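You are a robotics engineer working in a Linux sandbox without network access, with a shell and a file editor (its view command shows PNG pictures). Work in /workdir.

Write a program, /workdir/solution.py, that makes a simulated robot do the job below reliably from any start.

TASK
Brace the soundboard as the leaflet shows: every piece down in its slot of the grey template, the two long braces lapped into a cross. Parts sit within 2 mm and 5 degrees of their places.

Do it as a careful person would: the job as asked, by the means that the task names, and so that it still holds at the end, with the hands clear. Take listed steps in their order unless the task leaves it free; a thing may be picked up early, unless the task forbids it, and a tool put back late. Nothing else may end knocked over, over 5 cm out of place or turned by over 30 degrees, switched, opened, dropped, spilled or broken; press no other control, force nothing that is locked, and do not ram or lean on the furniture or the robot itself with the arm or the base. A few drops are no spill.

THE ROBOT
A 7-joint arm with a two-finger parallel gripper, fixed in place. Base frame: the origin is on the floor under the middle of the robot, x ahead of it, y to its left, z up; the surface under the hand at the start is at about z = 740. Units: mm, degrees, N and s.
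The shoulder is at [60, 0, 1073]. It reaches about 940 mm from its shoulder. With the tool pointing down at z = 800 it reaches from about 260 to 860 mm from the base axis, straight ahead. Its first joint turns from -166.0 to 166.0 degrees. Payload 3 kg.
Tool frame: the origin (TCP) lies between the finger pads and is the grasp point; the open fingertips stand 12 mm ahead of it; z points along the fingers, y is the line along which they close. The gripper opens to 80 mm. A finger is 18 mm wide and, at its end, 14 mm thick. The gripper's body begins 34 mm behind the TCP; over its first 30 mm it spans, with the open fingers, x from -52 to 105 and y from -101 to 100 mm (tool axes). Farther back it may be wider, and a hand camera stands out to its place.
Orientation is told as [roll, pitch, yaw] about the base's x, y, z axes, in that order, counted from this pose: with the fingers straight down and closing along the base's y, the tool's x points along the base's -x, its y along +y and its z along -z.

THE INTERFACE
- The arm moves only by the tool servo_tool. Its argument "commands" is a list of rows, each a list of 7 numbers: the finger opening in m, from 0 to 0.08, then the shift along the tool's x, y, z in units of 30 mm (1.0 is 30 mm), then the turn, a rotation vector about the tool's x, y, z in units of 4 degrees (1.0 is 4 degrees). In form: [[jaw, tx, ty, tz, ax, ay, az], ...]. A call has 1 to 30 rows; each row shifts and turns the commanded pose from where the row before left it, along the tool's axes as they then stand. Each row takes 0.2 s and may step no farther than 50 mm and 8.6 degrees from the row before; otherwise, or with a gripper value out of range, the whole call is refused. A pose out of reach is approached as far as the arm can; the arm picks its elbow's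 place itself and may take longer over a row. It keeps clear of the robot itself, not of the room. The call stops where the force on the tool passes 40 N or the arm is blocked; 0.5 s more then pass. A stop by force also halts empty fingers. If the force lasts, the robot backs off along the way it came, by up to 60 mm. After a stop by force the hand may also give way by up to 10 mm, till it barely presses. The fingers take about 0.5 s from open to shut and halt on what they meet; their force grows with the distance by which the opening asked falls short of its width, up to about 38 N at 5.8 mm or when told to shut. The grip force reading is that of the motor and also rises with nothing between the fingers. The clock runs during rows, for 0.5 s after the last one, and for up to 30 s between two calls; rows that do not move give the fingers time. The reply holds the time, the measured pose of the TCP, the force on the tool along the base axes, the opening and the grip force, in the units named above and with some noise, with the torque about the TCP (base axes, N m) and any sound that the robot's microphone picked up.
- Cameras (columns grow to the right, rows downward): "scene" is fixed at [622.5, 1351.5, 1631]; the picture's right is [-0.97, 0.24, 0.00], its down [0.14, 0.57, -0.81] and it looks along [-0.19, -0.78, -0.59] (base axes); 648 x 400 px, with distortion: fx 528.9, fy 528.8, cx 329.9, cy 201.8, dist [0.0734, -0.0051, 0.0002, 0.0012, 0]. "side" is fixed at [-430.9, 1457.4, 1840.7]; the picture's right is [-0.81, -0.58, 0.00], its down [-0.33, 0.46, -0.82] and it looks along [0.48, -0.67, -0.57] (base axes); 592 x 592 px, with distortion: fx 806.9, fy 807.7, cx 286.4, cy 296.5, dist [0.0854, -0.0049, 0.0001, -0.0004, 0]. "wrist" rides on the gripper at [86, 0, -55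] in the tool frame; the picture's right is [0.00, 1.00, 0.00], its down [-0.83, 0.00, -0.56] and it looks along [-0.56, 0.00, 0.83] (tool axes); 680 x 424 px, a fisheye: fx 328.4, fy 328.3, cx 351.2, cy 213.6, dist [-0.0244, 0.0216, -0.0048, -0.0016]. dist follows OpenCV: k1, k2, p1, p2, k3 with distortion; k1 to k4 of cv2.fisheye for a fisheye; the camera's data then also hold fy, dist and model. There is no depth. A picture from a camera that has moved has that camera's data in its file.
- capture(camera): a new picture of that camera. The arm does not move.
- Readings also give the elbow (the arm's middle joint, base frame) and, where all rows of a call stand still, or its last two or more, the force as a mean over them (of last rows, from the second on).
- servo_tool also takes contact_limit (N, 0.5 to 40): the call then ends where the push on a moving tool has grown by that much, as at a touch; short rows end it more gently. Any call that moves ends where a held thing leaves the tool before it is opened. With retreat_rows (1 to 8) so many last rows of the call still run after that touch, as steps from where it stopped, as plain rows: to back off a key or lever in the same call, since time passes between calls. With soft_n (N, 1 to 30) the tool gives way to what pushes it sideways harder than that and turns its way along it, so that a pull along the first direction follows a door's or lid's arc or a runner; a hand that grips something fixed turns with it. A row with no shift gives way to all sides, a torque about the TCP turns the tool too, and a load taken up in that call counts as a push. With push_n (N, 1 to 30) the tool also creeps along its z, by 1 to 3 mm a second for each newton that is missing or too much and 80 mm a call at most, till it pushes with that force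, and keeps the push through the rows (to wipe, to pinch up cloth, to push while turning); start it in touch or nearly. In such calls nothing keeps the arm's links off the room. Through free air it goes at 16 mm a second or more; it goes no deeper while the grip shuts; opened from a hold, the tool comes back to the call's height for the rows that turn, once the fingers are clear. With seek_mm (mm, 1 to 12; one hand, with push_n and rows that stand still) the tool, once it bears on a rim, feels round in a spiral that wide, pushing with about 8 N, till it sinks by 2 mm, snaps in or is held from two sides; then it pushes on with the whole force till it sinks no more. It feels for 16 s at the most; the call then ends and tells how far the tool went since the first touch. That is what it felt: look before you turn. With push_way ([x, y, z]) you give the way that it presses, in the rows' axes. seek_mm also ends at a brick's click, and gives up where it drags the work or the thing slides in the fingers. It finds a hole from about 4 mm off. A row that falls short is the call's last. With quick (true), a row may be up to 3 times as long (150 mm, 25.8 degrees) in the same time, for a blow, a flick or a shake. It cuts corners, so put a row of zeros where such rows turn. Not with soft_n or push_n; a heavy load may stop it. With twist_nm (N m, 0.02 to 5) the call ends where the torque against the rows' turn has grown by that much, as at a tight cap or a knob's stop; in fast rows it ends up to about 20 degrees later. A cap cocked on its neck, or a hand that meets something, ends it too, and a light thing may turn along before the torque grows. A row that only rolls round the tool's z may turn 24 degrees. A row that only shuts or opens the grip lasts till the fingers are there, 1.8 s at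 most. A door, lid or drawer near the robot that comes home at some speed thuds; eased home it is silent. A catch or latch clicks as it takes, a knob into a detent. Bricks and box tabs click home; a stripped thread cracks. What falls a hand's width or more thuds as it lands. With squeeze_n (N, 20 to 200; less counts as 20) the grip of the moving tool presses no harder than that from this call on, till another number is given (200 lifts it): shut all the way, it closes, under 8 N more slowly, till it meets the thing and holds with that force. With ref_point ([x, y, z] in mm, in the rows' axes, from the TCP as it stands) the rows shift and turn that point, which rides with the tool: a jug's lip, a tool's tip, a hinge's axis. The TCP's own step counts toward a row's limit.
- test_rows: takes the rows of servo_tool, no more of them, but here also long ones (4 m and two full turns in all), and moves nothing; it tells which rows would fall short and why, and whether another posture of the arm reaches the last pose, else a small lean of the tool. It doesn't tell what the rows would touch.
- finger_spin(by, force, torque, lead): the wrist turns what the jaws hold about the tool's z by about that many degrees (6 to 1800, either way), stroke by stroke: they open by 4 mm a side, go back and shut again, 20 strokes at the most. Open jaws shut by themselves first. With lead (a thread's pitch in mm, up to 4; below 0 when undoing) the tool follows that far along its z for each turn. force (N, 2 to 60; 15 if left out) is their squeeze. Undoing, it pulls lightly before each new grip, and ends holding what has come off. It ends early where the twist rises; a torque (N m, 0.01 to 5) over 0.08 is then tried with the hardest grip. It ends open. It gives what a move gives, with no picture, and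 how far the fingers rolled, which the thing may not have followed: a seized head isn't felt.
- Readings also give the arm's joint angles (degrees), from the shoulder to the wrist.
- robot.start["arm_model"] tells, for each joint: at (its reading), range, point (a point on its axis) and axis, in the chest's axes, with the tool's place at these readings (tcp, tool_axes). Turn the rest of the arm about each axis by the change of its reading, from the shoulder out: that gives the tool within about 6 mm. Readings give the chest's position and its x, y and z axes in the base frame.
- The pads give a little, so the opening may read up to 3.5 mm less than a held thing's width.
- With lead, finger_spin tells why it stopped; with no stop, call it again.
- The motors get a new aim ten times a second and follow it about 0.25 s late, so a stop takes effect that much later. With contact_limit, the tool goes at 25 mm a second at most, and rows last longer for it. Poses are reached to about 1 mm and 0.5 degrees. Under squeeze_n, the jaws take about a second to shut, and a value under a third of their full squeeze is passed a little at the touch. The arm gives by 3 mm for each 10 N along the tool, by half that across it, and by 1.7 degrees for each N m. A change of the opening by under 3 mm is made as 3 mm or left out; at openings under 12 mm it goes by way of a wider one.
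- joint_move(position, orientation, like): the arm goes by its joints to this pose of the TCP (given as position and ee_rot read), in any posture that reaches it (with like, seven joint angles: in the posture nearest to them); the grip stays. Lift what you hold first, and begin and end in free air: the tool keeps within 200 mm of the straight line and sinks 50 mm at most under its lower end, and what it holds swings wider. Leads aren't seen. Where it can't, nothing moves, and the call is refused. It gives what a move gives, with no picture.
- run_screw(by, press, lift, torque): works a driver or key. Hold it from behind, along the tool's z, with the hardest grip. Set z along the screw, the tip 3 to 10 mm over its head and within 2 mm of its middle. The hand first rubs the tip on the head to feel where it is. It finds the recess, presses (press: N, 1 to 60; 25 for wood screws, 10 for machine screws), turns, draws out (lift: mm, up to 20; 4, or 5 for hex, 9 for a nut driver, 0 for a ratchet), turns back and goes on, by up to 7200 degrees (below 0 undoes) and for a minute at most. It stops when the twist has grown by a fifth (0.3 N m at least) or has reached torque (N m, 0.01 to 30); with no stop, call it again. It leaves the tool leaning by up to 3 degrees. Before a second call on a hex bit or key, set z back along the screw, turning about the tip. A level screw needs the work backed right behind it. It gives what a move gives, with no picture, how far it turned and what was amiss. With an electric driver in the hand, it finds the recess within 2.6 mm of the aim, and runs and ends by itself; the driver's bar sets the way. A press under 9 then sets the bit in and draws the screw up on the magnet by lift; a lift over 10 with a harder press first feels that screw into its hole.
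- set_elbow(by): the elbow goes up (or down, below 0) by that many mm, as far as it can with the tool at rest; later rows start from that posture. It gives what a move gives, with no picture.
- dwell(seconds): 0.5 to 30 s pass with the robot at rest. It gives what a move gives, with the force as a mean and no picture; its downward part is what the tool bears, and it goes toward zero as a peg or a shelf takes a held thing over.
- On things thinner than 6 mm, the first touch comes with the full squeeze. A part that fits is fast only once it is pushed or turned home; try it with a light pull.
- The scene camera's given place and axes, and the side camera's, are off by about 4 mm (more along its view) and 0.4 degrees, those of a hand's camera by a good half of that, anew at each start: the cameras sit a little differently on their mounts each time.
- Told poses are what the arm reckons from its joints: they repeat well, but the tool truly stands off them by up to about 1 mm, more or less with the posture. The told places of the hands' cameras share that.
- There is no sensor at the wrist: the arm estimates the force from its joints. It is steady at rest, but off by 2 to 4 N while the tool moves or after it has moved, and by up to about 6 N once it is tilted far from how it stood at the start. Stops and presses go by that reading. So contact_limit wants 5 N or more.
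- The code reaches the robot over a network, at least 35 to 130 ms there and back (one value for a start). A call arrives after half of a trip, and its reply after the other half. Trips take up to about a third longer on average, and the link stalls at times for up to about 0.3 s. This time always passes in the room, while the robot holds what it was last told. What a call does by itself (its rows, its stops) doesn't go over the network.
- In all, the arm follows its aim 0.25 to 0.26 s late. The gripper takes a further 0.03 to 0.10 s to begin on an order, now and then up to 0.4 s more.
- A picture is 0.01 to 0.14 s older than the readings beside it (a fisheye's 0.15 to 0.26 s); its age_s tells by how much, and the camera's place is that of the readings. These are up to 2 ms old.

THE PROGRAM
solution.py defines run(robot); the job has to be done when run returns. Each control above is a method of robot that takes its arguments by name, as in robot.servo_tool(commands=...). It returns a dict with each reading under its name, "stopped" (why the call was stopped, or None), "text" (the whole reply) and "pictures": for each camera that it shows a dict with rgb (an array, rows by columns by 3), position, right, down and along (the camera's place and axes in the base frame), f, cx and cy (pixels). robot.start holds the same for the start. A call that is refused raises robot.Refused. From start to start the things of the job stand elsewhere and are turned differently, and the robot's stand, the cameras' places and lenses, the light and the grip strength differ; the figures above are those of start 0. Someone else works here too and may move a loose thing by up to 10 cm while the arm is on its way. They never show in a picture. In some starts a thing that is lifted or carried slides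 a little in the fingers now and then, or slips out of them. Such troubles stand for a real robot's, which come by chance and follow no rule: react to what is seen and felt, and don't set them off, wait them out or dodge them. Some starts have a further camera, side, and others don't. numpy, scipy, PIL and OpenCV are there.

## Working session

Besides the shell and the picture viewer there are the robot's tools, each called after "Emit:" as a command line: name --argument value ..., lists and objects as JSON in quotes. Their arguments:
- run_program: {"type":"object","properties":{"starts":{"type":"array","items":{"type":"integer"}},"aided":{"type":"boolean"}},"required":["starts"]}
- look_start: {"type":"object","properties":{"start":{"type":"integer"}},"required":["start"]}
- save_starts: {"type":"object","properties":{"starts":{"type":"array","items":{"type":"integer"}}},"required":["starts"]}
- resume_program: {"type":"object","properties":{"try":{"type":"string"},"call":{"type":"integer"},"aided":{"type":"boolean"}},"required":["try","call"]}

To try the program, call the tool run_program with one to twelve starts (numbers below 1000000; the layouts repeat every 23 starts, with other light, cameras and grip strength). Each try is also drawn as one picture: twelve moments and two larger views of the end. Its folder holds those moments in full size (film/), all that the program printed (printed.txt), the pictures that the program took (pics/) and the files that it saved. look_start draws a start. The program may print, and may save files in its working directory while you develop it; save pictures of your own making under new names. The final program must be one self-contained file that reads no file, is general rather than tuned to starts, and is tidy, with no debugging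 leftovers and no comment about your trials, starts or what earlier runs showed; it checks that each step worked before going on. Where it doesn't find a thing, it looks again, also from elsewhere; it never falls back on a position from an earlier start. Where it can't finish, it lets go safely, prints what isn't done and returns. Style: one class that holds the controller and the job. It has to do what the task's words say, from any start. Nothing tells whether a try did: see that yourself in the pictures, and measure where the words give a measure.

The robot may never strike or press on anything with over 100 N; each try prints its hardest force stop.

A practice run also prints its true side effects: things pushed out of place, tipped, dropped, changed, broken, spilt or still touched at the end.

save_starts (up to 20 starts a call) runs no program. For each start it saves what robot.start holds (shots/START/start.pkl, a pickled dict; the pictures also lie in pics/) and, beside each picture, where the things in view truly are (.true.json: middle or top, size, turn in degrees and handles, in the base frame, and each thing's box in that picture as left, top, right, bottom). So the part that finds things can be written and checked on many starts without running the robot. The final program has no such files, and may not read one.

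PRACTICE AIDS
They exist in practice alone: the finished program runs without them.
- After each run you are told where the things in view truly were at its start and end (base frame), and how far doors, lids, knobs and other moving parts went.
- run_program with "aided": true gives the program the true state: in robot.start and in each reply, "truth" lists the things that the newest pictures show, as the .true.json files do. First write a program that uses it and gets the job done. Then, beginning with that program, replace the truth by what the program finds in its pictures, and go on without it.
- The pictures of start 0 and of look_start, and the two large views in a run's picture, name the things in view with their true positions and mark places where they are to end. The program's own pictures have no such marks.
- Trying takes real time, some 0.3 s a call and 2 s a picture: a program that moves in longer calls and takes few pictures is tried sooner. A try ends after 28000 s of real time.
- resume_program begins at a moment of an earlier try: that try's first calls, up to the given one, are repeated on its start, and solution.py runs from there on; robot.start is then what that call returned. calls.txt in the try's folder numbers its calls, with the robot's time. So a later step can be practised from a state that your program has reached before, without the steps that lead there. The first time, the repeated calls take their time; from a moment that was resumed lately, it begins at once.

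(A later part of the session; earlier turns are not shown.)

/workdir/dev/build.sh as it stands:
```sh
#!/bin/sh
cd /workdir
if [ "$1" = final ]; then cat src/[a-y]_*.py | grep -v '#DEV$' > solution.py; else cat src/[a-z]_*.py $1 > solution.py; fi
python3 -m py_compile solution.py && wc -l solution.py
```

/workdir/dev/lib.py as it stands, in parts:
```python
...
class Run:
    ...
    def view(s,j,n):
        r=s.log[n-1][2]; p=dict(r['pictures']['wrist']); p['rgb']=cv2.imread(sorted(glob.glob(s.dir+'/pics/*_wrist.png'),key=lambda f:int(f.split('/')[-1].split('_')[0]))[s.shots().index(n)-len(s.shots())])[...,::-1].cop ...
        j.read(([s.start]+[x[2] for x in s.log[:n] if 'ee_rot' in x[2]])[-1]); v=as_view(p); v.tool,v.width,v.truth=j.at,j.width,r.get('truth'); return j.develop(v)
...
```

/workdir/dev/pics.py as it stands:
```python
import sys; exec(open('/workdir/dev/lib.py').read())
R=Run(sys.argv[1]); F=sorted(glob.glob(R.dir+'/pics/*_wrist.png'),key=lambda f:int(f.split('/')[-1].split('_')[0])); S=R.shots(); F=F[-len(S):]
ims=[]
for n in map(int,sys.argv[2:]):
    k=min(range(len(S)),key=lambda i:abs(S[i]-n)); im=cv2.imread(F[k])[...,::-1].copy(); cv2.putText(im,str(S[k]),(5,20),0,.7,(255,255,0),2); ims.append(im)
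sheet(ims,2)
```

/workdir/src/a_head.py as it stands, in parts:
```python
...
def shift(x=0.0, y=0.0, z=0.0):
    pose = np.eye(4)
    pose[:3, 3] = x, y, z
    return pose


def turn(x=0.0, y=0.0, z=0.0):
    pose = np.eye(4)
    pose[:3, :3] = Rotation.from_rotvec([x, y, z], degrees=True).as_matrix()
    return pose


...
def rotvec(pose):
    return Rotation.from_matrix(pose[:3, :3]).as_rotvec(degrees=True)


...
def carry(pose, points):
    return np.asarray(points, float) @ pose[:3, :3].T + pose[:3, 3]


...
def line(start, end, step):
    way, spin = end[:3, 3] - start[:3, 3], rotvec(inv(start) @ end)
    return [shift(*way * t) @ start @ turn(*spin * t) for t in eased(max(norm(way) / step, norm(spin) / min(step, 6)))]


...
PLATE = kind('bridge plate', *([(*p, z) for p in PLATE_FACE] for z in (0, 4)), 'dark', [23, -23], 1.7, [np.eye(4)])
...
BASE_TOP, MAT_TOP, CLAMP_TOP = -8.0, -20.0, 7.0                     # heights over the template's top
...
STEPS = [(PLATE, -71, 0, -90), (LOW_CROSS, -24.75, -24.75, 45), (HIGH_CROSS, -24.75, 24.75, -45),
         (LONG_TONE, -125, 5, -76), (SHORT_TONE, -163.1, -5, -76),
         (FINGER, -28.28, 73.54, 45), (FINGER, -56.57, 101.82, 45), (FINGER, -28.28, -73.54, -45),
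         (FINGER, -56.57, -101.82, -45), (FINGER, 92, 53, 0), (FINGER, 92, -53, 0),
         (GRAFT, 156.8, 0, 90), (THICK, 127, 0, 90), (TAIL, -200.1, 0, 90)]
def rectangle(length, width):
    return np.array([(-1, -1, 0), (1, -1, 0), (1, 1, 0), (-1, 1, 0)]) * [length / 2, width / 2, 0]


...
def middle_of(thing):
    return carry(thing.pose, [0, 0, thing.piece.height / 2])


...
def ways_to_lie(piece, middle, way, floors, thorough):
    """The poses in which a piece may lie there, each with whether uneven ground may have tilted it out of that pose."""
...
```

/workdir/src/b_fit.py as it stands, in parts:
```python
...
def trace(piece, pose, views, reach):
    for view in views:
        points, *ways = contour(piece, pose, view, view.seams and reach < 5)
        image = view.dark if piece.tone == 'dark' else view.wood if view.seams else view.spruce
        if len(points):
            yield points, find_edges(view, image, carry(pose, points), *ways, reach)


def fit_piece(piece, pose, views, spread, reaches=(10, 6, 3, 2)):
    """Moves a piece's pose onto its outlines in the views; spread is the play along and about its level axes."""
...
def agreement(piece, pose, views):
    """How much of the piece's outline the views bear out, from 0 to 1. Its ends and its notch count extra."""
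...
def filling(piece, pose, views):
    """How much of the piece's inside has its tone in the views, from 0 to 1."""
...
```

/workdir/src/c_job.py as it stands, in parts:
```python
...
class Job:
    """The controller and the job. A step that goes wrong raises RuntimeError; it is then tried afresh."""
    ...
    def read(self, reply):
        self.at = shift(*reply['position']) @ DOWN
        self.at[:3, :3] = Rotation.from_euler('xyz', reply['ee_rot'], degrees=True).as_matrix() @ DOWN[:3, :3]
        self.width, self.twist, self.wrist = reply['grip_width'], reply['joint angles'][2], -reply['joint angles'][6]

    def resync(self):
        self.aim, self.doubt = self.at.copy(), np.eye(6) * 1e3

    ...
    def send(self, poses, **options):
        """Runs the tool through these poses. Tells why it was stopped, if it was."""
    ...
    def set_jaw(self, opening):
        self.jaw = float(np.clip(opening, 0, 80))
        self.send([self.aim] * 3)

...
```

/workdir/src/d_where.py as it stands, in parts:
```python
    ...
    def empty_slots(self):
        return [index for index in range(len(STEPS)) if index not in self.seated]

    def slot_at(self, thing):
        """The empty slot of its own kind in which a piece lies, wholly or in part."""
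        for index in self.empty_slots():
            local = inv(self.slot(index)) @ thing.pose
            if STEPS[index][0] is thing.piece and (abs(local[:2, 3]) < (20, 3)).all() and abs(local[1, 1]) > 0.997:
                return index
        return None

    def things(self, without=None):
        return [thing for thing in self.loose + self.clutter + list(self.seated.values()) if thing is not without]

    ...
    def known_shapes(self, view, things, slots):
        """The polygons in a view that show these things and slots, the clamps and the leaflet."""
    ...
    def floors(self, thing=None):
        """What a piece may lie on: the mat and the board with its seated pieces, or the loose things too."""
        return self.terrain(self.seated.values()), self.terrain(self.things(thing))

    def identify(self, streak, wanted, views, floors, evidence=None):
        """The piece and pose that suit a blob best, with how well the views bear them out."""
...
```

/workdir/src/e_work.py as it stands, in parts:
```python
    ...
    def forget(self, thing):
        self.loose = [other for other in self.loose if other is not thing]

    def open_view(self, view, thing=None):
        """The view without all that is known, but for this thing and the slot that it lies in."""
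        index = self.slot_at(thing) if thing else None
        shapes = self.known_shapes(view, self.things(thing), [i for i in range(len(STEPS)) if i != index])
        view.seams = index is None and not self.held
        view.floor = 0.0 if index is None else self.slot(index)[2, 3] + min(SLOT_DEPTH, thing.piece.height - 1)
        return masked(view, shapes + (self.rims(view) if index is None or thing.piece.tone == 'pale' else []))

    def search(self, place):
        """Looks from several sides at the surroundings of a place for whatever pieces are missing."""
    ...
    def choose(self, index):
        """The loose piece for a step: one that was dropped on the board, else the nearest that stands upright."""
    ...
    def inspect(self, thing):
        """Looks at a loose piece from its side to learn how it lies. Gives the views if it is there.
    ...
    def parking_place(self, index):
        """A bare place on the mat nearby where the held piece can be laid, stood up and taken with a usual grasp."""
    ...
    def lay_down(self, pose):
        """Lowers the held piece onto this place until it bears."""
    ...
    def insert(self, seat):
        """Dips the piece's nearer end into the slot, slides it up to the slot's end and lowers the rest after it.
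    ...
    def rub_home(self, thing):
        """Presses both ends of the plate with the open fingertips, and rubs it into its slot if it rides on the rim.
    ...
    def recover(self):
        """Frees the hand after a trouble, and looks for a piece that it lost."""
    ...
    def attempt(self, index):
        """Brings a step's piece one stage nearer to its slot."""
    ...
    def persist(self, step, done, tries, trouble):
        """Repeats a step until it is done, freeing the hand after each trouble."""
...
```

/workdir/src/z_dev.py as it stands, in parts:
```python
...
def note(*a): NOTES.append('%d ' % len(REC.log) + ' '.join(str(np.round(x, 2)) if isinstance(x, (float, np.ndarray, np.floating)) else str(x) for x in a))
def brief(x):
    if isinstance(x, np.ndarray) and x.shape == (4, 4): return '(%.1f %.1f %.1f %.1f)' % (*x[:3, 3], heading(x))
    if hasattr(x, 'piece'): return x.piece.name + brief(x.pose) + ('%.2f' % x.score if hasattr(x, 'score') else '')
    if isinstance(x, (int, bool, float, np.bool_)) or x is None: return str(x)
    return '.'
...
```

View /workdir/view/a.png

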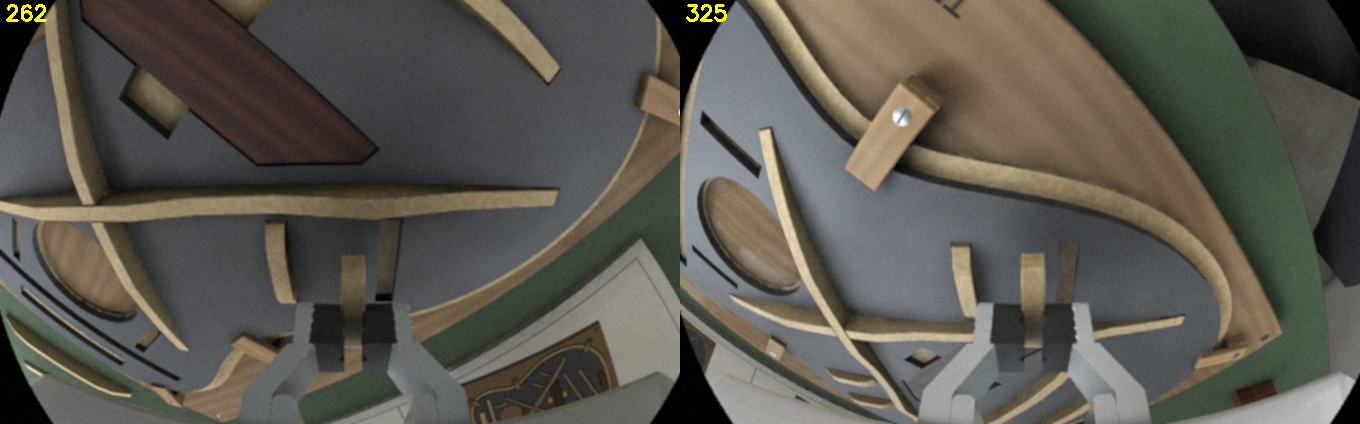

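```bash
cd /workdir; cat > /tmp/e4.py <<'E'
import sys; sys.path.insert(0,'/workdir/dev'); from ed import ed
ed('a',"def ways_to_lie(piece, middle, way, floors, thorough):","def ways_to_lie(piece, middle, way, floors, table, thorough):",
"np.ptp(floors[1](around)) > 2 else","floors[1](around).max() > table + 2 else")
ed('d',"ways_to_lie(piece, centre, way, floors, close)","ways_to_lie(piece, centre, way, floors, self.table, close)",
('    def slot_at(','    def things('),'''    def slot_at(self, thing):
        """The empty slot of its own kind in or along which a piece lies."""
        piece = thing.piece
        for index in self.empty_slots():
            local = inv(self.slot(index)) @ thing.pose
            near = abs(carry(local, (0, 0, piece.height / 2))[:2]) < (20, max(3, piece.width / 3))
            if STEPS[index][0] is piece and near.all() and abs(local[1, 0]) < 0.08:
                return index
        return None

''',
"def fit_in_slot(self, index, view):","def fit_in_slot(self, index, views):",
"""            pose = fit_piece(piece, start, [view], [1.5, 0.5, 1, 0.2, 60 / piece.length, 0.3], (5, 3, 2))
            score = agreement(piece, pose, [view]) * min(filling(piece, pose, [view]) + 0.1, 1) - 0.04 * (a + b > 0)
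""","""            pose = fit_piece(piece, start, views, [1.5, 0.5, 1, 0.2, 60 / piece.length, 0.3], (5, 3, 2))
            score = agreement(piece, pose, views) * min(filling(piece, pose, views) + 0.1, 1) - 0.04 * (a + b > 0)
""",
"open_views = [self.open_view(view) for view in views]","open_views = [self.open_view(view, slots=tone == 'pale') for view in views]")
ed('e',
('    def open_view(','        view.seams ='),'''    def open_view(self, view, thing=None, slots=True):
        """The view without all that is known, but for this thing and the slot that it lies in."""
        index = self.slot_at(thing) if thing else None
        slots = [i for i in range(len(STEPS)) if i != index and slots and (thing is None or thing.piece.tone == 'pale')]
        shapes = self.known_shapes(view, self.things(thing), slots)
''',
('            if index is None:\n                found = self.identify','        if found.score < 0.55:'),
"""            found = SimpleNamespace(score=0.0) if index is None else self.fit_in_slot(index, views)
            note('   in slot', brief(found)) if found.score else 0  #DEV
            if found.score > 0.68:
                break
            found = max(found, self.identify(streak, [piece], views, self.floors(thing)), key=lambda fit: fit.score)
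            note('   side', brief(found) if found.score else 0, found.score and found.pose[2, :3])  #DEV
            plain = found.score > 0.8 and found.level and found.level < self.board[2, 3] + BASE_TOP
            if plain or found.score < 0.15:
                break
""",
"Unless it lies plainly on the mat or in its slot,","Unless it lies plainly on the mat or in a slot,",
"        if share < 0.3:\n","        if share < 0.15 and not self.restless:\n",
('    def check(self','    def recover('),'''    def confirm(self, index, thing):
        """Counts a piece that was just looked at as seated if it lies square in the slot with both ends down."""
        piece, slot = thing.piece, self.slot(index)
        if self.slot_at(thing) != index:
            return False
        local = inv(slot) @ thing.pose
        askew = min(norm(rotvec(local @ twin)) for twin in piece.twins)
        ends = carry(local, rectangle(piece.length, 0))[:, 2]
        note('   ends', ends[:2], local[:2, 3], askew)  #DEV
        if piece is PLATE:
            down = askew < 20 and self.rub_home(thing)
        else:
            down = askew < 4 and ends.max() < 2.5 and norm(local[:2, 3]) < 1.9
        if down:
            self.forget(thing)
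            self.seated[index] = SimpleNamespace(piece=piece, pose=slot)
        return down

    def check(self, index):
        """Looks whether a piece lies down in its slot; one that rides on the rim counts as loose."""
        self.seated.pop(index, None)
        thing = SimpleNamespace(piece=STEPS[index][0], pose=self.slot(index))
        self.loose.append(thing)
        return bool(self.inspect(thing)) and self.confirm(index, thing)

''',
"""            self.search(middle_of(thing))
            return
""","""            self.search(middle_of(thing))
            return
        if self.confirm(index, thing):
            return
""")
E
python3 /tmp/e4.py; grep -n -A32 "def attempt" src/e_work.py
```

```text
426:    def attempt(self, index):
427-        """Brings a step's piece one stage nearer to its slot."""
428-        if self.held:
429-            self.lay_down(self.parking_place(index))
430-        if self.restless and self.is_missing(STEPS[index][0]) and self.check(index):
431-            return
432-        thing = self.choose(index)
433-        views = self.inspect(thing)
434-        if views is None:
435-            self.refuted.append(middle_of(thing))
436-            self.search(middle_of(thing))
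437-            return
438-        if self.confirm(index, thing):
439-            return
440-        others = self.things(thing)
441-        roomy, tight, walls = self.terrain(others, 2.4), self.terrain(others, 1), self.terrain([])
442-        floor = tight if self.chance(1) > 0.5 else roomy
443-        if thing.pose[2, 2] < 0.7 and self.roll_over(thing, views, floor):
444-            return
445-        usual = self.usual_grasp(index, thing.pose, floor, walls) if thing.level or thing.piece.height > 10 else None
446-        grasp = usual or self.any_grasp(thing, floor) or self.any_grasp(thing, tight)
447-        if not usual and (grasp is None or grasp.shallow) and self.drag_clear(thing, views, tight):
448-            return
449-        if grasp is None:
450-            raise RuntimeError(f'the {thing.piece.name} lies where the hand cannot take it')
451-        self.pick(thing, grasp, views, floor)
452-        seat = self.seat_for(index, self.grip, walls) if usual else None
453-        if seat is not None:
454-            seat = self.aim_at_slot(index, seat)
455-        if seat is not None and self.insert(seat):
456-            self.let_go()
457-            if not self.check(index) and self.is_missing(thing.piece):
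458-                self.search(seat[:3, 3])
```

```bash
cd /workdir; cat > /tmp/e5.py <<'E'
import sys; sys.path.insert(0,'/workdir/dev'); from ed import ed
ed('e',"""        if self.confirm(index, thing):
            return
        others""","        others",
"""        thing = self.choose(index)
""","""        thing = self.choose(index)
        if self.slot_at(thing) == index and self.confirm(index, thing):
            return
""",
"Counts a piece that was just looked at as seated if it lies square in the slot with both ends down.","Looks at a piece, and counts it as seated if it lies square in the slot with both ends down.",
"        if self.slot_at(thing) != index:\n            return False\n","        if not self.inspect(thing) or self.slot_at(thing) != index:\n            return False\n",
"return bool(self.inspect(thing)) and self.confirm(index, thing)","return self.confirm(index, thing)",
"Looks whether a piece lies down in its slot; one that rides on the rim counts as loose.","Looks whether a slot has its piece; one that rides on the rim is noted as loose.")
E
python3 /tmp/e5.py; cat > dev/exp18.py <<'E'
def DEV(j):
    """drops each piece once on the way into its slot"""
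    rng=np.random.default_rng(int(abs(j.at[0,3]*100+j.at[1,3]*10))+SEED); armed=[0]; insert=Job.insert
    def dropping(self,seat):
        if not armed[0]: return insert(self,seat)
        armed[0]-=1; p=self.held.piece
        y=rng.choice([1,-1])*rng.choice([.8,1.5,2.5,3.5,5,8]); goal=seat@shift(rng.normal(0,1.5),y,rng.uniform(8,21))@turn(z=rng.normal(0,100/p.length)*rng.choice([0,1,1,2]))@inv(self.grip)
        part=line(self.aim,goal,8)+[goal]*int(rng.integers(0,3)); part+=[goal]*3; steps=[inv(a)@b for a,b in zip([self.aim]+part,part)]
        rows=[[(0 if i<len(part)-3 else self.width+14)/1000,*(s[:3,3]/30).tolist(),*(rotvec(s)/4).tolist()] for i,s in enumerate(steps)]
        self.read(self.robot.servo_tool(commands=rows)); self.resync(); self.send(line(self.aim,shift(z=25)@self.aim,8)) if 0 else 0
        held,self.held=self.held,None; self.jaw=self.width; self.send(line(self.aim,shift(z=30)@self.aim,8)); self.set_jaw(0); self.held=held
        note('DROP',p.name,y)
        raise RuntimeError(f'the {p.name} slipped (test)')
    Job.insert=dropping
    j.persist(j.get_bearings, lambda: j.bench is not None, 3, None)
    for i in ORDER:
        armed[0]=1; n=len(REC.log)
        try: j.persist(lambda: j.attempt(i), lambda: i in j.seated, 10, 'no')
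        except RuntimeError as e:
            print('FAILED',i,n,e); note('FAILED',i); armed[0]=False
            if i<2: return
            j.recover()
            if j.held: j.lay_down(j.parking_place(i))
SEED=0; ORDER=range(14)
E
dev/build.sh final; python3 dev/replay.py 045_start30 ; dev/build.sh dev/exp18.py
```

```text
1701 solution.py
045_start305 same 405 / 405 worst 0.0000 31s peak MB 350
045_start306 same 514 / 514 worst 0.0000 38s peak MB 360
045_start307 same 404 / 404 worst 0.0000 32s peak MB 415
045_start308 call 63: rows (9, 7) (21, 7) 63 / 501 worst 0.0000 18s peak MB 415
045_start309 call 68: off by 0.033191456597662386 68 / 417 worst 0.0332 21s peak MB 483
1796 solution.py
```

Emit:
run_program --starts '[320,322,324,327,329,333]' --aided true

```text
start 320: the program ran to its end; ended at 1725 s after 846 calls; force stops 2, the hardest at 49 N; side effects: none; picture: runs/046_start320/film.png
truly, at the start (base frame, mm): top-notched cross brace middle [266.0, 569.0, 748.0], turned 36.0 degrees; bottom-notched cross brace middle [611.0, 143.0, 748.0], turned 43.0 degrees; thick cross bar middle [689.0, 102.0, 748.0], turned -148.0 degrees; long tone bar middle [181.0, 664.0, 747.0], turned 98.0 degrees; short tone bar middle [53.0, 662.0, 747.0], turned -39.0 degrees; finger brace middle [238.0, 752.0, 746.0], turned 142.0 degrees; finger brace middle [5.0, 631.0, 746.0], turned -133.0 degrees; finger brace middle [131.0, 574.0, 746.0], turned -117.0 degrees; finger brace middle [617.0, -16.0, 746.0], turned -139.0 degrees; finger brace middle [799.0, 213.0, 746.0], turned 61.0 degrees; finger brace middle [618.0, -134.0, 746.0], turned 63.0 degrees; flat neck graft middle [760.0, -85.0, 744.0], turned 162.0 degrees; tail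 block middle [76.0, 475.0, 755.0], turned -83.0 degrees; dark bridge plate middle [796.0, 90.0, 753.0], turned -48.0 degrees
truly, at the end (base frame, mm): top-notched cross brace middle [382.0, 297.0, 763.0], turned 0.0 degrees; bottom-notched cross brace middle [417.0, 333.0, 763.0], turned -90.0 degrees; thick cross bar middle [506.0, 207.0, 763.0], turned -135.0 degrees; long tone bar middle [332.0, 389.0, 762.0], turned 59.0 degrees; short tone bar middle [299.0, 409.0, 762.0], turned -121.0 degrees; finger brace middle [450.0, 409.0, 761.0], turned -180.0 degrees; finger brace middle [445.0, 194.0, 761.0], turned 135.0 degrees; finger brace middle [449.0, 369.0, 761.0], turned -180.0 degrees; finger brace middle [303.0, 265.0, 762.0], turned -90.0 degrees; finger brace middle [345.0, 265.0, 761.0], turned -89.0 degrees; finger brace middle [519.0, 269.0, 761.0], turned 135.0 degrees; flat neck graft middle [527.0, 186.0, 759.0], turned -135.0 degrees; tail block middle [275.0, 438.0, 770.0], turned -135.0 degrees; dark bridge plate middle [367.0, 347.0, 757.0], turned -45.0 degrees; bracing leaflet middle [696.0, 492.0, 873.0], turned -48.0 degrees
calls 846 cpu 76 seated 14

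start 322: the program ran to its end; ended at 2222 s after 1067 calls; force stops 5, the hardest at 40 N; side effects: none; picture: runs/046_start322/film.png
truly, at the start (base frame, mm): top-notched cross brace middle [398.0, 506.0, 748.0], turned -2.0 degrees; bottom-notched cross brace middle [424.0, -21.0, 748.0], turned -2.0 degrees; thick cross bar middle [503.0, -60.0, 748.0], turned 1.0 degrees; long tone bar middle [413.0, 570.0, 747.0], turned 6.0 degrees; short tone bar middle [259.0, 585.0, 747.0], turned -53.0 degrees; finger brace middle [356.0, 607.0, 746.0], turned -177.0 degrees; finger brace middle [598.0, 509.0, 746.0], turned -43.0 degrees; finger brace middle [319.0, 719.0, 746.0], turned -143.0 degrees; finger brace middle [401.0, -245.0, 746.0], turned 103.0 degrees; finger brace middle [496.0, -285.0, 746.0], turned -173.0 degrees; finger brace middle [500.0, -228.0, 746.0], turned 120.0 degrees; flat neck graft middle [308.0, -133.0, 744.0], turned -151.0 degrees; tail block middle [482.0, 654.0, 755.0], turned -92.0 degrees; dark bridge plate middle [505.0, -145.0, 753.0], turned -110.0 degrees; bracing leaflet middle [752.0, 176.0, 873.0], turned -91.0 degrees
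truly, at the end (base frame, mm): top-notched cross brace middle [380.0, 240.0, 763.0], turned -45.0 degrees; bottom-notched cross brace middle [430.0, 240.0, 763.0], turned -135.0 degrees; thick cross bar middle [404.0, 88.0, 763.0], turned 0.0 degrees; long tone bar middle [411.0, 340.0, 762.0], turned 14.0 degrees; short tone bar middle [401.0, 378.0, 762.0], turned -166.0 degrees; finger brace middle [507.0, 272.0, 761.0], turned 135.0 degrees; finger brace middle [478.0, 243.0, 761.0], turned -45.0 degrees; finger brace middle [331.0, 243.0, 761.0], turned -135.0 degrees; finger brace middle [303.0, 272.0, 761.0], turned -135.0 degrees; finger brace middle [352.0, 122.0, 761.0], turned -90.0 degrees; finger brace middle [456.0, 123.0, 762.0], turned 90.0 degrees; flat neck graft middle [405.0, 55.0, 761.0], turned 0.0 degrees; tail block middle [405.0, 415.0, 770.0], turned 180.0 degrees; dark bridge plate middle [405.0, 286.0, 757.0], turned -90.0 degrees; bracing leaflet middle [752.0, 176.0, 873.0], turned -91.0 degrees
FAILED 11 755 the neck graft slipped (test)
calls 1067 cpu 130 seated 13

start 324: the program ran to its end; ended at 2440 s after 1139 calls; force stops 10, the hardest at 40 N; side effects: none; picture: runs/046_start324/film.png
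truly, at the start (base frame, mm): top-notched cross brace middle [247.0, 463.0, 748.0], turned 48.0 degrees; bottom-notched cross brace middle [718.0, 269.0, 748.0], turned -53.0 degrees; thick cross bar middle [788.0, -102.0, 748.0], turned 20.0 degrees; long tone bar middle [276.0, 662.0, 747.0], turned -155.0 degrees; short tone bar middle [21.0, 505.0, 747.0], turned -98.0 degrees; finger brace middle [142.0, 567.0, 746.0], turned 24.0 degrees; finger brace middle [216.0, 509.0, 746.0], turned 50.0 degrees; finger brace middle [159.0, 330.0, 746.0], turned -129.0 degrees; finger brace middle [616.0, 46.0, 746.0], turned -108.0 degrees; finger brace middle [519.0, -66.0, 746.0], turned 150.0 degrees; finger brace middle [757.0, 98.0, 746.0], turned 100.0 degrees; flat neck graft middle [665.0, 124.0, 744.0], turned 53.0 degrees; tail block middle [202.0, 704.0, 755.0], turned -139.0 degrees; dark bridge plate middle [757.0, 7.0, 753.0], turned -38.0 degrees
truly, at the end (base frame, mm): top-notched cross brace middle [417.0, 262.0, 763.0], turned 0.0 degrees; bottom-notched cross brace middle [452.0, 297.0, 763.0], turned -90.0 degrees; thick cross bar middle [633.0, 57.0, 745.0], turned 45.0 degrees; long tone bar middle [368.0, 354.0, 762.0], turned -121.0 degrees; short tone bar middle [138.0, 424.0, 743.0], turned -118.0 degrees; finger brace middle [480.0, 159.0, 761.0], turned -45.0 degrees; finger brace middle [484.0, 373.0, 761.0], turned 0.0 degrees; finger brace middle [381.0, 229.0, 761.0], turned -90.0 degrees; finger brace middle [485.0, 334.0, 761.0], turned -1.0 degrees; finger brace middle [341.0, 229.0, 761.0], turned 90.0 degrees; finger brace middle [555.0, 234.0, 761.0], turned 135.0 degrees; flat neck graft middle [563.0, 151.0, 759.0],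 turned 45.0 degrees; tail block middle [312.0, 403.0, 770.0], turned -135.0 degrees; dark bridge plate middle [402.0, 312.0, 757.0], turned -45.0 degrees; bracing leaflet middle [731.0, 481.0, 873.0], turned -43.0 degrees
FAILED 4 264 the short tone bar does not lie as it seemed to
FAILED 12 868 stopped in row 1: the force on the tool passed its limit at 40 N (the readings are from after the stop); the commanded pose is now the measured one
calls 1139 cpu 145 seated 12

start 327: the program ran to its end; ended at 1920 s after 924 calls; force stops 0; side effects: none; picture: runs/046_start327/film.png
truly, at the start (base frame, mm): top-notched cross brace middle [416.0, 491.0, 748.0], turned 42.0 degrees; bottom-notched cross brace middle [782.0, 105.0, 748.0], turned 47.0 degrees; thick cross bar middle [852.0, 123.0, 748.0], turned 49.0 degrees; long tone bar middle [529.0, 551.0, 747.0], turned -140.0 degrees; short tone bar middle [524.0, 670.0, 747.0], turned -1.0 degrees; finger brace middle [372.0, 528.0, 746.0], turned -9.0 degrees; finger brace middle [215.0, 480.0, 746.0], turned -7.0 degrees; finger brace middle [296.0, 459.0, 746.0], turned 42.0 degrees; finger brace middle [815.0, -117.0, 746.0], turned 119.0 degrees; finger brace middle [760.0, -105.0, 746.0], turned -45.0 degrees; finger brace middle [749.0, -28.0, 746.0], turned 114.0 degrees; flat neck graft middle [911.0, 68.0, 744.0], turned 65.0 degrees; tail block middle [407.0, 581.0, 755.0], turned 11.0 degrees; dark bridge plate middle [919.0, -54.0, 753.0], turned -43.0 degrees
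truly, at the end (base frame, mm): top-notched cross brace middle [559.0, 262.0, 763.0], turned 0.0 degrees; bottom-notched cross brace middle [593.0, 296.0, 763.0], turned -90.0 degrees; thick cross bar middle [683.0, 172.0, 763.0], turned 45.0 degrees; long tone bar middle [508.0, 353.0, 762.0], turned -121.0 degrees; short tone bar middle [475.0, 373.0, 762.0], turned 59.0 degrees; finger brace middle [625.0, 334.0, 761.0], turned 0.0 degrees; finger brace middle [482.0, 229.0, 761.0], turned 90.0 degrees; finger brace middle [625.0, 374.0, 761.0], turned 0.0 degrees; finger brace middle [622.0, 159.0, 761.0], turned 135.0 degrees; finger brace middle [697.0, 234.0, 761.0], turned -45.0 degrees; finger brace middle [522.0, 230.0, 761.0], turned 90.0 degrees; flat neck graft middle [705.0, 150.0, 759.0], turned 45.0 degrees; tail block middle [452.0, 403.0, 770.0], turned 45.0 degrees; dark bridge plate middle [544.0, 313.0, 757.0], turned -45.0 degrees; bracing leaflet middle [888.0, 485.0, 873.0], turned -40.0 degrees
calls 924 cpu 85 seated 14

start 329: the program ran to its end; ended at 756 s after 320 calls; force stops 1, the hardest at 40 N; side effects: none; picture: runs/046_start329/film.png
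truly, at the start (base frame, mm): top-notched cross brace middle [123.0, 659.0, 748.0], turned -151.0 degrees; bottom-notched cross brace middle [883.0, -6.0, 748.0], turned -153.0 degrees; thick cross bar middle [678.0, 84.0, 748.0], turned 56.0 degrees; long tone bar middle [281.0, 570.0, 747.0], turned 45.0 degrees; short tone bar middle [243.0, 493.0, 747.0], turned 45.0 degrees; finger brace middle [81.0, 458.0, 746.0], turned 87.0 degrees; finger brace middle [370.0, 682.0, 746.0], turned -15.0 degrees; finger brace middle [301.0, 727.0, 746.0], turned -17.0 degrees; finger brace middle [383.0, 76.0, 746.0], turned 119.0 degrees; finger brace middle [656.0, 343.0, 746.0], turned 150.0 degrees; finger brace middle [787.0, 202.0, 746.0], turned 76.0 degrees; flat neck graft middle [669.0, -54.0, 744.0], turned 71.0 degrees; tail block middle [133.0, 509.0, 755.0], turned 2.0 degrees; dark bridge plate middle [852.0, 90.0, 753.0], turned -45.0 degrees
truly, at the end (base frame, mm): top-notched cross brace middle [421.0, 270.0, 763.0], turned 1.0 degrees; bottom-notched cross brace middle [883.0, -6.0, 748.0], turned -153.0 degrees; thick cross bar middle [678.0, 84.0, 748.0], turned 56.0 degrees; long tone bar middle [281.0, 570.0, 747.0], turned 45.0 degrees; short tone bar middle [243.0, 493.0, 747.0], turned 45.0 degrees; finger brace middle [81.0, 458.0, 746.0], turned 87.0 degrees; finger brace middle [370.0, 682.0, 746.0], turned -15.0 degrees; finger brace middle [301.0, 727.0, 746.0], turned -17.0 degrees; finger brace middle [383.0, 76.0, 746.0], turned 119.0 degrees; finger brace middle [656.0, 343.0, 746.0], turned 150.0 degrees; finger brace middle [787.0, 202.0, 746.0], turned 76.0 degrees; flat neck graft middle [669.0, -54.0, 744.0], turned 71.0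 degrees; tail block middle [133.0, 509.0, 755.0], turned 2.0 degrees; dark bridge plate middle [402.0, 312.0, 757.0], turned -45.0 degrees; bracing leaflet middle [757.0, 467.0, 873.0], turned -49.0 degrees; wooden rest middle [852.0, 90.0, 745.0], turned 45.0 degrees
FAILED 1 153 the top-notched cross brace slipped (test)
calls 320 cpu 61 seated 1

start 333: the program ran to its end; ended at 1904 s after 907 calls; force stops 1, the hardest at 40 N; side effects: none; picture: runs/046_start333/film.png
truly, at the start (base frame, mm): top-notched cross brace middle [569.0, 313.0, 748.0], turned 0.0 degrees; bottom-notched cross brace middle [523.0, -432.0, 748.0], turned 91.0 degrees; thick cross bar middle [737.0, -266.0, 748.0], turned 11.0 degrees; long tone bar middle [621.0, 390.0, 747.0], turned 162.0 degrees; short tone bar middle [670.0, 284.0, 747.0], turned 6.0 degrees; finger brace middle [505.0, 372.0, 746.0], turned 163.0 degrees; finger brace middle [446.0, 474.0, 746.0], turned -174.0 degrees; finger brace middle [610.0, 491.0, 746.0], turned -166.0 degrees; finger brace middle [613.0, -383.0, 746.0], turned -105.0 degrees; finger brace middle [688.0, -475.0, 746.0], turned 19.0 degrees; finger brace middle [474.0, -312.0, 746.0], turned -1.0 degrees; flat neck graft middle [582.0, -224.0, 744.0], turned -2.0 degrees; tail block middle [606.0, 550.0, 755.0], turned -163.0 degrees; dark bridge plate middle [728.0, -384.0, 753.0], turned -86.0 degrees; wooden rest middle [728.0, -384.0, 745.0], turned 4.0 degrees
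truly, at the end (base frame, mm): 
calls 907 cpu 100 seated 14
```

```bash
cd /workdir; cat > dev/s18.py <<'E'
import sys,glob,re
for d in sorted(glob.glob('/workdir/runs/'+sys.argv[1]+'*')):
    T=open(d+'/trace.txt').read().replace('top-notched cross brace','X1').replace('bottom-notched cross brace','X2').replace('finger brace','F').split('\n'); out=[]
    for l in T:
        n=l.split(' ')[0]
        if ' DROP' in l: out.append('\n  '+n+' '+l.split('DROP ')[1]+':')
        elif 'TROUBLE' in l and '(test)' not in l: out.append('!'+re.sub(r'the (\w+ )*?(F|X1|X2|bar|plate|graft|block) ','',l.split('TROUBLE ')[1])[:16].replace(' ','_'))
        elif 'FAILED' in l: out.append('FAILED')
        elif ' lay_down' in l: out.append('park')
        elif ' roll_over' in l: out.append('roll'+l[-5:].strip()[0])
        elif ' drag_clear' in l: out.append('drag'+l[-5:].strip()[0])
        elif ' pick ' in l: out.append('pk')
        elif 'aim_at_slot' in l and l.endswith('None'): out.append('slid')
        elif ' inspect' in l and l.endswith('None'): out.append('gone')
        elif ' insert' in l: out.append('in' if l.endswith('True') else 'NOTIN')
        elif ' check' in l: out.append('ok'+n if l.endswith('True') else 'no')
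        elif " missing ['" in l: out.append('m')
        elif ' rubbed' in l: out.append('rub'+l.split()[2])
        elif 'passed its limit' in l and 'stop:' in l: out.append('FORCE'+n)
    s=' '.join(out).replace(' m m m m','').replace('no pk in ok','A').replace('no pk park pk in ok','B').replace('no rollF pk park rollT pk in ok','C').replace('no rollT pk in ok','D')
    L=[x for x in s.split('\n') if not re.match(r'.*: (A|B|C|D|ok)\d+( pk| park)* *$',x) or len(sys.argv)>2]
    print(d.split('/')[-1],'drops',s.count('\n'),'\n'.join(L))
E
python3 dev/s18.py 046 | cut -c1-260
```

```text
046_start320 drops 14 pk 
  52 bridge plate -8.0: FORCE72 rub-0.2 pk 
  87 X1 0.8: m A123 pk 
  138 X2 0.8: pk in ok172 pk 
  186 long tone bar -1.5: rollT pk in ok235 pk 
  249 short tone bar -3.5: pk in ok281 pk 
  297 F 3.5: pk in ok335 pk 
  352 F -1.5: rollF pk park rollT rollT pk in ok428 pk 
  443 F -8.0: pk in ok476 pk !slipped_out_of_t rollT pk 
  531 F 2.5: m ok543 pk 
  557 F -5.0: m no gone gone m no FORCE615 pk slid park gone m ok637 pk 
  652 F -5.0: pk in ok683 pk 
  699 neck graft -0.8: pk park pk in ok749 pk 
  763 thick cross bar -5.0: pk in ok798 pk 
  812 tail block 5.0: pk in ok846
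046_start322 drops 14 pk 
  48 bridge plate 0.8: pk 
  77 X1 -1.5: rollT rollT rollT rollT rollT pk in ok184 pk 
  199 X2 3.5: rollF pk park rollT pk in ok260 pk 
  274 long tone bar -0.8: pk in ok307 pk 
  322 short tone bar -2.5: rollT !the_fingers_did_ rollT rollT rollT pk in ok431 pk 
  445 F 5.0: pk in ok477 pk 
  492 F -0.8: m ok504 pk 
  519 F -0.8: pk in ok550 pk 
  566 F 5.0: pk in ok607 pk 
  622 F -1.5: FORCE642 !the_fingers_did_ pk 
  661 F 1.5: rollT rollT !stopped_in_row_2 rollT pk in ok755 pk 
  777 neck graft 2.5: dragT gone FORCE848 dragT gone FORCE883 dragT gone FORCE918 dragT gone FORCE953 dragT FAILED pk 
  977 thick cross bar 0.8: m B1039 pk 
  1053 tail block -1.5:
046_start324 drops 14 pk 
  52 bridge plate -5.0: FORCE70 rub0.4 pk 
  86 X1 -3.5: pk in ok120 pk park pk 
  151 X2 -3.5: pk in ok186 pk 
  200 long tone bar 3.5: rollT pk park pk in ok264 pk 
  278 short tone bar 2.5: rollF FORCE302 dragT gone rollF FORCE329 dragT gone rollF FORCE360 dragT gone !does_not_lie_as_ !does_not_lie_as_ rollF pk FAILED park pk 
  425 F -5.0: pk in ok463 pk 
  477 F -2.5: pk in ok510 pk park pk 
  538 F -1.5: rollT rollT rollT rollT rollT pk in ok647 pk 
  661 F -5.0: pk in ok697 pk 
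  711 F 5.0: pk in ok749 pk 
  764 F 2.5: pk in ok806 pk 
  820 neck graft -8.0: pk park pk in ok868 pk 
  884 thick cross bar 1.5: m no gone dragT no gone gone m no gone gone m no gone m no rollF FORCE993 FORCE994 dragT gone m no rollF FORCE1030 FORCE1031 FORCE1032 !stopped_in_row_1 FORCE1033 rollF dragT rollF pk FAILED park pk 
  1088 tail block 2.5: pk park pk in ok1139
046_start327 drops 14 pk park pk 
  74 bridge plate -2.5: rub0.2 pk 
  108 X1 -8.0: pk in ok139 pk 
  154 X2 -1.5: gone pk park pk in ok233 pk park pk 
  261 long tone bar -0.8: m A299 pk park pk 
  330 short tone bar -1.5: rollT rollT rollT gone gone rollT pk in ok432 pk 
  446 F 0.8: rollT rollT pk in ok501 gone pk 
  527 F 8.0: pk in ok559 pk 
  574 F -0.8: m ok586 pk 
  600 F -5.0: pk in ok633 pk 
  648 F -0.8: rollT !does_not_lie_as_ pk in ok702 pk 
  716 F 0.8: m ok728 pk park pk 
  764 neck graft 5.0: pk in ok805 pk 
  819 thick cross bar 3.5: rollF pk park rollT pk in ok878 pk 
  892 tail block 1.5: pk in ok924
046_start329 drops 2 pk slid park pk 
  71 bridge plate -5.0: FORCE88 rub2.2 dragT gone rub2.3 dragT gone pk 
  170 X1 -1.5: rollT rollT rollT rollT rollT rollT rollT rollT rollT FAILED
046_start333 drops 14 pk 
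  60 bridge plate -0.8: rub-0.3 pk 
  91 X1 8.0: pk in ok124 pk 
  140 X2 2.5: pk in ok179 pk 
  194 long tone bar -8.0: pk in ok225 pk 
  240 short tone bar -3.5: rollF dragT gone rollF pk park rollT rollT pk in ok335 pk 
  349 F 1.5: pk in ok381 pk 
  396 F 5.0: pk in ok431 pk 
  446 F 2.5: pk in ok477 pk 
  492 F -1.5: rollT rollT rollT rollT pk in ok577 pk 
  591 F 5.0: pk in ok630 pk 
  645 F -0.8: !does_not_lie_as_ !does_not_lie_as_ pk in ok694 pk park pk 
  730 neck graft 2.5: pk park pk in ok780 pk 
  794 thick cross bar 3.5: m no rollF FORCE832 !the_fingers_did_ pk 
  850 tail block -0.8: rollF pk park rollT pk in ok907
```

```bash
cd /workdir; t(){ awk -v a=$2 -v b=$3 '$1>=a && $1<=b' runs/$1/trace.txt | grep -v -E " trim|missing|find_pieces" | cut -c1-150; echo; }; t 046_start320 557 637 | sed 's/finger brace/F/'; t 046_start322 622 650 | sed 's/finger brace/F/'; python3 dev/pics.py 046_start320 572 574 610 637
```

```text
557 DROP F -5.0
557 attempt TROUBLE the F slipped (test)
567 recover -> None
571    in slot F(518.9 269.9 758.4 -44.9)0.80
571 inspect F(518.9 269.9 758.4 -44.9)0.80 -> .
571    ends [5.78 0.88] [-0.4  -0.38] 6.7
571 check 9 -> False
573    in slot F(519.4 270.0 755.3 -44.9)0.34
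573    side F(521.7 272.3 759.9 -45.2)0.72 [ 0.    1.   -0.01]
575    in slot F(519.0 269.6 756.3 -44.9)0.43
575    side F(521.5 272.1 760.2 -45.0)0.67 [-0.    1.   -0.01]
575 inspect F(521.5 272.1 760.2 -45.0)0.67 -> .
577    side F(518.5 269.1 764.4 -45.6)0.47 [ 0.03 -0.22 -0.98]
579    side F(520.8 270.8 759.1 -44.9)0.48 [0.02 0.5  0.86]
579 inspect F(521.5 272.1 760.2 -45.0)0.67 -> None
589    side 0 0.0
589 inspect F(337.2 105.7 751.8 70.7)0.56 -> None
603    in slot F(518.9 269.8 758.3 -44.9)0.83
603 inspect F(518.9 269.8 758.3 -44.9)0.83 -> .
603    ends [5.68 0.73] [-0.38 -0.44] 6.76
603 check 9 -> False
605    in slot F(518.6 269.9 758.3 -44.9)0.75
605 inspect F(518.6 269.9 758.3 -44.9)0.75 -> .
605    ends [5.74 0.68] [-0.65 -0.57] 6.92
607    in slot F(519.0 269.6 757.1 -44.9)0.83
607 inspect F(519.0 269.6 757.1 -44.9)0.83 -> .
609    along [-0.28  1.55  1.83] 0.69 0.55 dz None
615    stop: stopped in row 1: the force on the tool passed its limit at 49 N (the readings are from af z=779.2 w=6.0 [0.7, 1.2, 1.7]
615    width 6.0 7.0 axis 1 [ 30.43 530.93 779.2  105.17  -0.7   -1.  ]
616 pick F(519.9 270.9 759.0 -44.2)0.83 . . . -> None
618    in hand [ 0. -0.  0.] [-0.  0. -0.] 0.0
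618 aim_at_slot 9 (519.5 269.8 755.1 -44.9) -> None
623 lay_down (632.4 152.5 740.1 -44.9) -> None
625    side 0 0.0
625 inspect F(632.4 152.5 740.1 -44.9)0.83 -> None
637    in slot F(519.7 269.8 755.0 -44.9)0.92
637 inspect F(519.7 269.8 755.0 -44.9)0.92 -> .
637    ends [-0.01 -0.13] [0.19 0.09] 0.17
637 check 9 -> True

622 DROP F -1.5
622 attempt TROUBLE the F slipped (test)
632 recover -> None
634    in slot F(459.3 123.0 757.2 -90.0)0.85
634 inspect F(459.3 123.0 757.2 -90.0)0.85 -> .
634    ends [2.5  2.08] [-0.35  0.67] 0.57
636    in slot F(459.2 122.9 757.2 -90.0)0.86
636 inspect F(459.2 122.9 757.2 -90.0)0.86 -> .
638    along [-0.33 -1.53  1.64] 0.62 0.53 dz None
642    stop: stopped in row 3: the force on the tool passed its limit at 40 N (the readings are from af z=780.1 w=0.3 [-4.7, -0.8, 2.1]
642    width 0.3 7.0 axis 1 [  17.21  415.4   780.1  -106.6    -0.9     1.3 ]
642 attempt TROUBLE the fingers did not close on the F
644 recover -> None
646    in slot F(458.0 121.4 752.8 -90.0)0.75
646 inspect F(458.0 121.4 752.8 -90.0)0.75 -> .
646    ends [-2.22 -2.01] [ 1.33 -0.66] 0.28
648    side F(496.0 -285.3 739.8 6.8)0.95 [-0.  0.  1.]
648 inspect F(496.0 -285.3 739.8 6.8)0.95 -> .
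650    along [0.78 0.02 0.04] 0.07 0.98 dz -0.08
```

View /workdir/view/a.png

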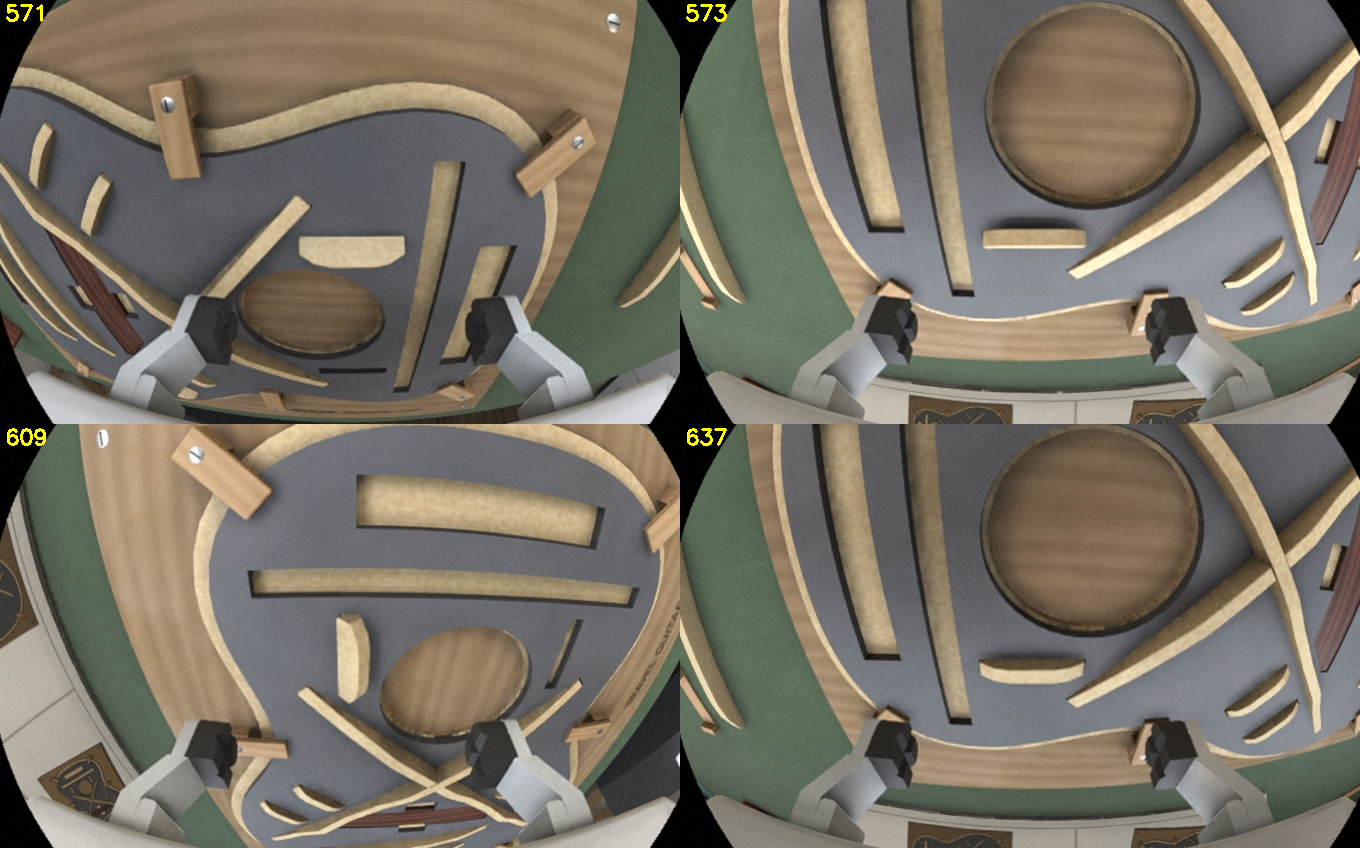

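```bash
cd /workdir; t(){ awk -v a=$2 -v b=$3 '$1>=a && $1<=b' runs/$1/trace.txt | grep -v -E " trim|missing|find_pieces|inspect|roll_over" | cut -c1-130 | sed 's/top-notched cross brace/X1/; s/finger brace/F/; s/short tone bar/ST/'; echo; }; t 046_start329 170 222; t 046_start324 538 600 | grep -v "in slot";  t 046_start324 278 312; t 046_start320 531 544; cat runs/04[45]*/trace.txt | grep " ends " | tr -d '[]' | awk '{e=($3>$4?$3:$4); f=($3<$4?$3:$4); print e, f, $6}' | python3 -c "
import sys,numpy as np
a=np.loadtxt(sys.stdin); print(len(a)); print(np.percentile(a,[0,1,5,50,95,98,100],axis=0).T)"; python3 dev/pics.py 046_start329 186 190 204 206
```

```text
170 DROP X1 -1.5
170 attempt TROUBLE the X1 slipped (test)
180 recover -> None
182    side X1(419.9 261.7 763.4 0.9)0.85 [-0. -1. -0.]
184    side X1(420.1 261.9 763.0 0.9)0.75 [-0. -1. -0.]
184    trust 1.24
186    along [ 0.3  -0.16 -0.22] 0.01 0.88 dz -0.3
190    rolled 14 [-29.84  -3.78   2.49] [0.5, -0.2, 0.2]
193    in slot X1(418.5 262.4 760.1 -0.5)0.23
193    side X1(420.0 262.3 763.5 1.1)0.67 [-0. -1. -0.]
195    in slot X1(416.7 264.4 757.7 -0.3)0.41
195    side X1(420.1 262.4 763.4 1.1)0.68 [ 0. -1. -0.]
197    side X1(420.1 262.4 763.6 1.1)0.84 [-0. -1. -0.]
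199    side X1(420.1 262.4 763.7 1.1)0.78 [ 0. -1. -0.]
199    trust 1.26
201    along [-0.13 -0.13 -0.29] -0.0 0.76 dz 0.29
204    rolled 14 [-14.54  -3.     1.92] [2.0, 1.6, 0.9]
207    in slot X1(416.9 261.9 754.8 0.2)0.24
207    side X1(420.1 262.1 763.4 1.3)0.83 [-0. -1. -0.]
209    in slot X1(416.4 264.0 752.1 0.3)0.33
209    side X1(420.1 262.2 763.3 1.3)0.84 [ 0. -1. -0.]
211    side X1(420.5 262.1 763.5 1.3)0.83 [-0. -1. -0.]
213    side X1(420.4 262.2 763.4 1.3)0.78 [ 0. -1. -0.]
213    trust 1.21
215    along [-0.03 -0.03 -0.11] -0.01 0.78 dz -0.05
219    rolled 14 [14.73 -3.32  3.01] [2.2, 0.6, 0.7]
222    in slot X1(419.0 262.3 757.5 -0.4)0.22
222    side X1(420.4 262.3 763.4 1.3)0.80 [-0. -1. -0.]

538 DROP F -1.5
538 attempt TROUBLE the F slipped (test)
548 recover -> None
550    side F(380.7 229.9 763.6 91.9)0.81 [-0. -1. -0.]
552    side F(380.7 229.9 763.6 91.9)0.81 [ 0. -1. -0.]
554    along [0.01 0.02 0.13] -0.0 0.91 dz -0.14
558    rolled 14 [-0.07 -3.13  2.34] [-1.7, -1.4, -1.0]
561    side F(379.6 229.9 763.5 91.4)0.87 [-0. -1.  0.]
564    side F(379.5 229.9 763.6 91.1)0.87 [-0. -1.  0.]
567    side F(379.9 229.9 763.5 91.3)0.86 [-0. -1. -0.]
569    side F(379.8 230.0 763.3 91.2)0.89 [ 0. -1. -0.]
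571    along [0.23 0.05 0.1 ] 0.0 0.93 dz -0.4
574    rolled 14 [-0.28 -2.87  3.22] [-1.7, -0.8, -0.1]
577    side F(379.3 229.9 763.5 89.7)0.90 [-0. -1.  0.]
579    side F(379.2 229.9 763.6 89.8)0.87 [ 0. -1.  0.]
581    side F(379.0 230.0 763.6 89.8)0.86 [-0. -1. -0.]
583    side F(379.2 230.0 763.1 89.9)0.90 [ 0. -1. -0.]
585    along [ 0.21  0.09 -0.3 ] 0.0 0.94 dz -0.67
589    rolled 14 [-0.57 -2.93  2.9 ] [0.5, -0.3, 0.5]
592    side F(379.0 229.8 763.4 89.2)0.92 [-0. -1. -0.]
594    side F(378.9 229.8 763.3 89.1)0.92 [ 0. -1. -0.]
596    along [0.15 0.06 0.04] 0.0 0.88 dz -0.43

278 DROP ST 2.5
278 attempt TROUBLE the ST slipped (test)
288 recover -> None
290    in slot ST(335.9 372.4 752.6 -121.1)0.47
290    side ST(332.1 375.4 759.7 59.3)0.88 [-0.01  0.88  0.48]
292    in slot ST(337.1 372.4 753.8 -121.2)0.26
292    side ST(332.2 375.0 760.1 58.8)0.82 [0.   0.88 0.47]
292    ends [4.76 5.02] [-0.25 -3.71] 61.77
294    in slot ST(336.1 372.6 752.4 -121.1)0.45
294    side ST(332.2 375.4 759.6 59.3)0.87 [-0.01  0.87  0.48]
296    in slot ST(337.2 372.9 753.4 -121.3)0.25
296    side ST(332.3 375.0 760.0 58.8)0.80 [0.   0.88 0.48]
296 any_grasp ST(332.3 375.0 760.0 58.8)0.80 . -> None
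296 any_grasp ST(332.3 375.0 760.0 58.8)0.80 . -> None
298    along [ 0.21  0.19 -0.55] 0.02 0.71 dz None
301    drag [-29.99   0.62   0.  ] [ 54.16 463.7  775.4  -85.29   0.28 -28.3 ] [-1.0, -1.7, -0.1]
302    stop: stopped in row 2: the force on the tool passed its limit at 40 N (the readings are from af z=775.6 w=0.0 [0.6, -1.8, 
302    dragged [0.6, -1.8, 1.4]
303 drag_clear ST(301.9 376.1 759.9 58.8)0.80 . . -> True
306    side ST(307.1 372.9 760.2 58.8)0.00 [0. 0. 1.]

531 DROP F 2.5
531 attempt TROUBLE the F slipped (test)
541 recover -> None
543    in slot F(304.5 265.5 756.8 -89.9)0.83
543    ends [1.76 1.66] [-0.48 -0.44] 0.14
543 check 8 -> True

288
[[-1.43   -1.2439 -0.86   -0.05    1.8265  1.9652  5.53  ]
 [-2.3    -1.4391 -0.9995 -0.22    1.5195  1.803   4.69  ]
 [-1.28   -1.0013 -0.546   0.01    0.4     0.6204  0.93  ]]
```

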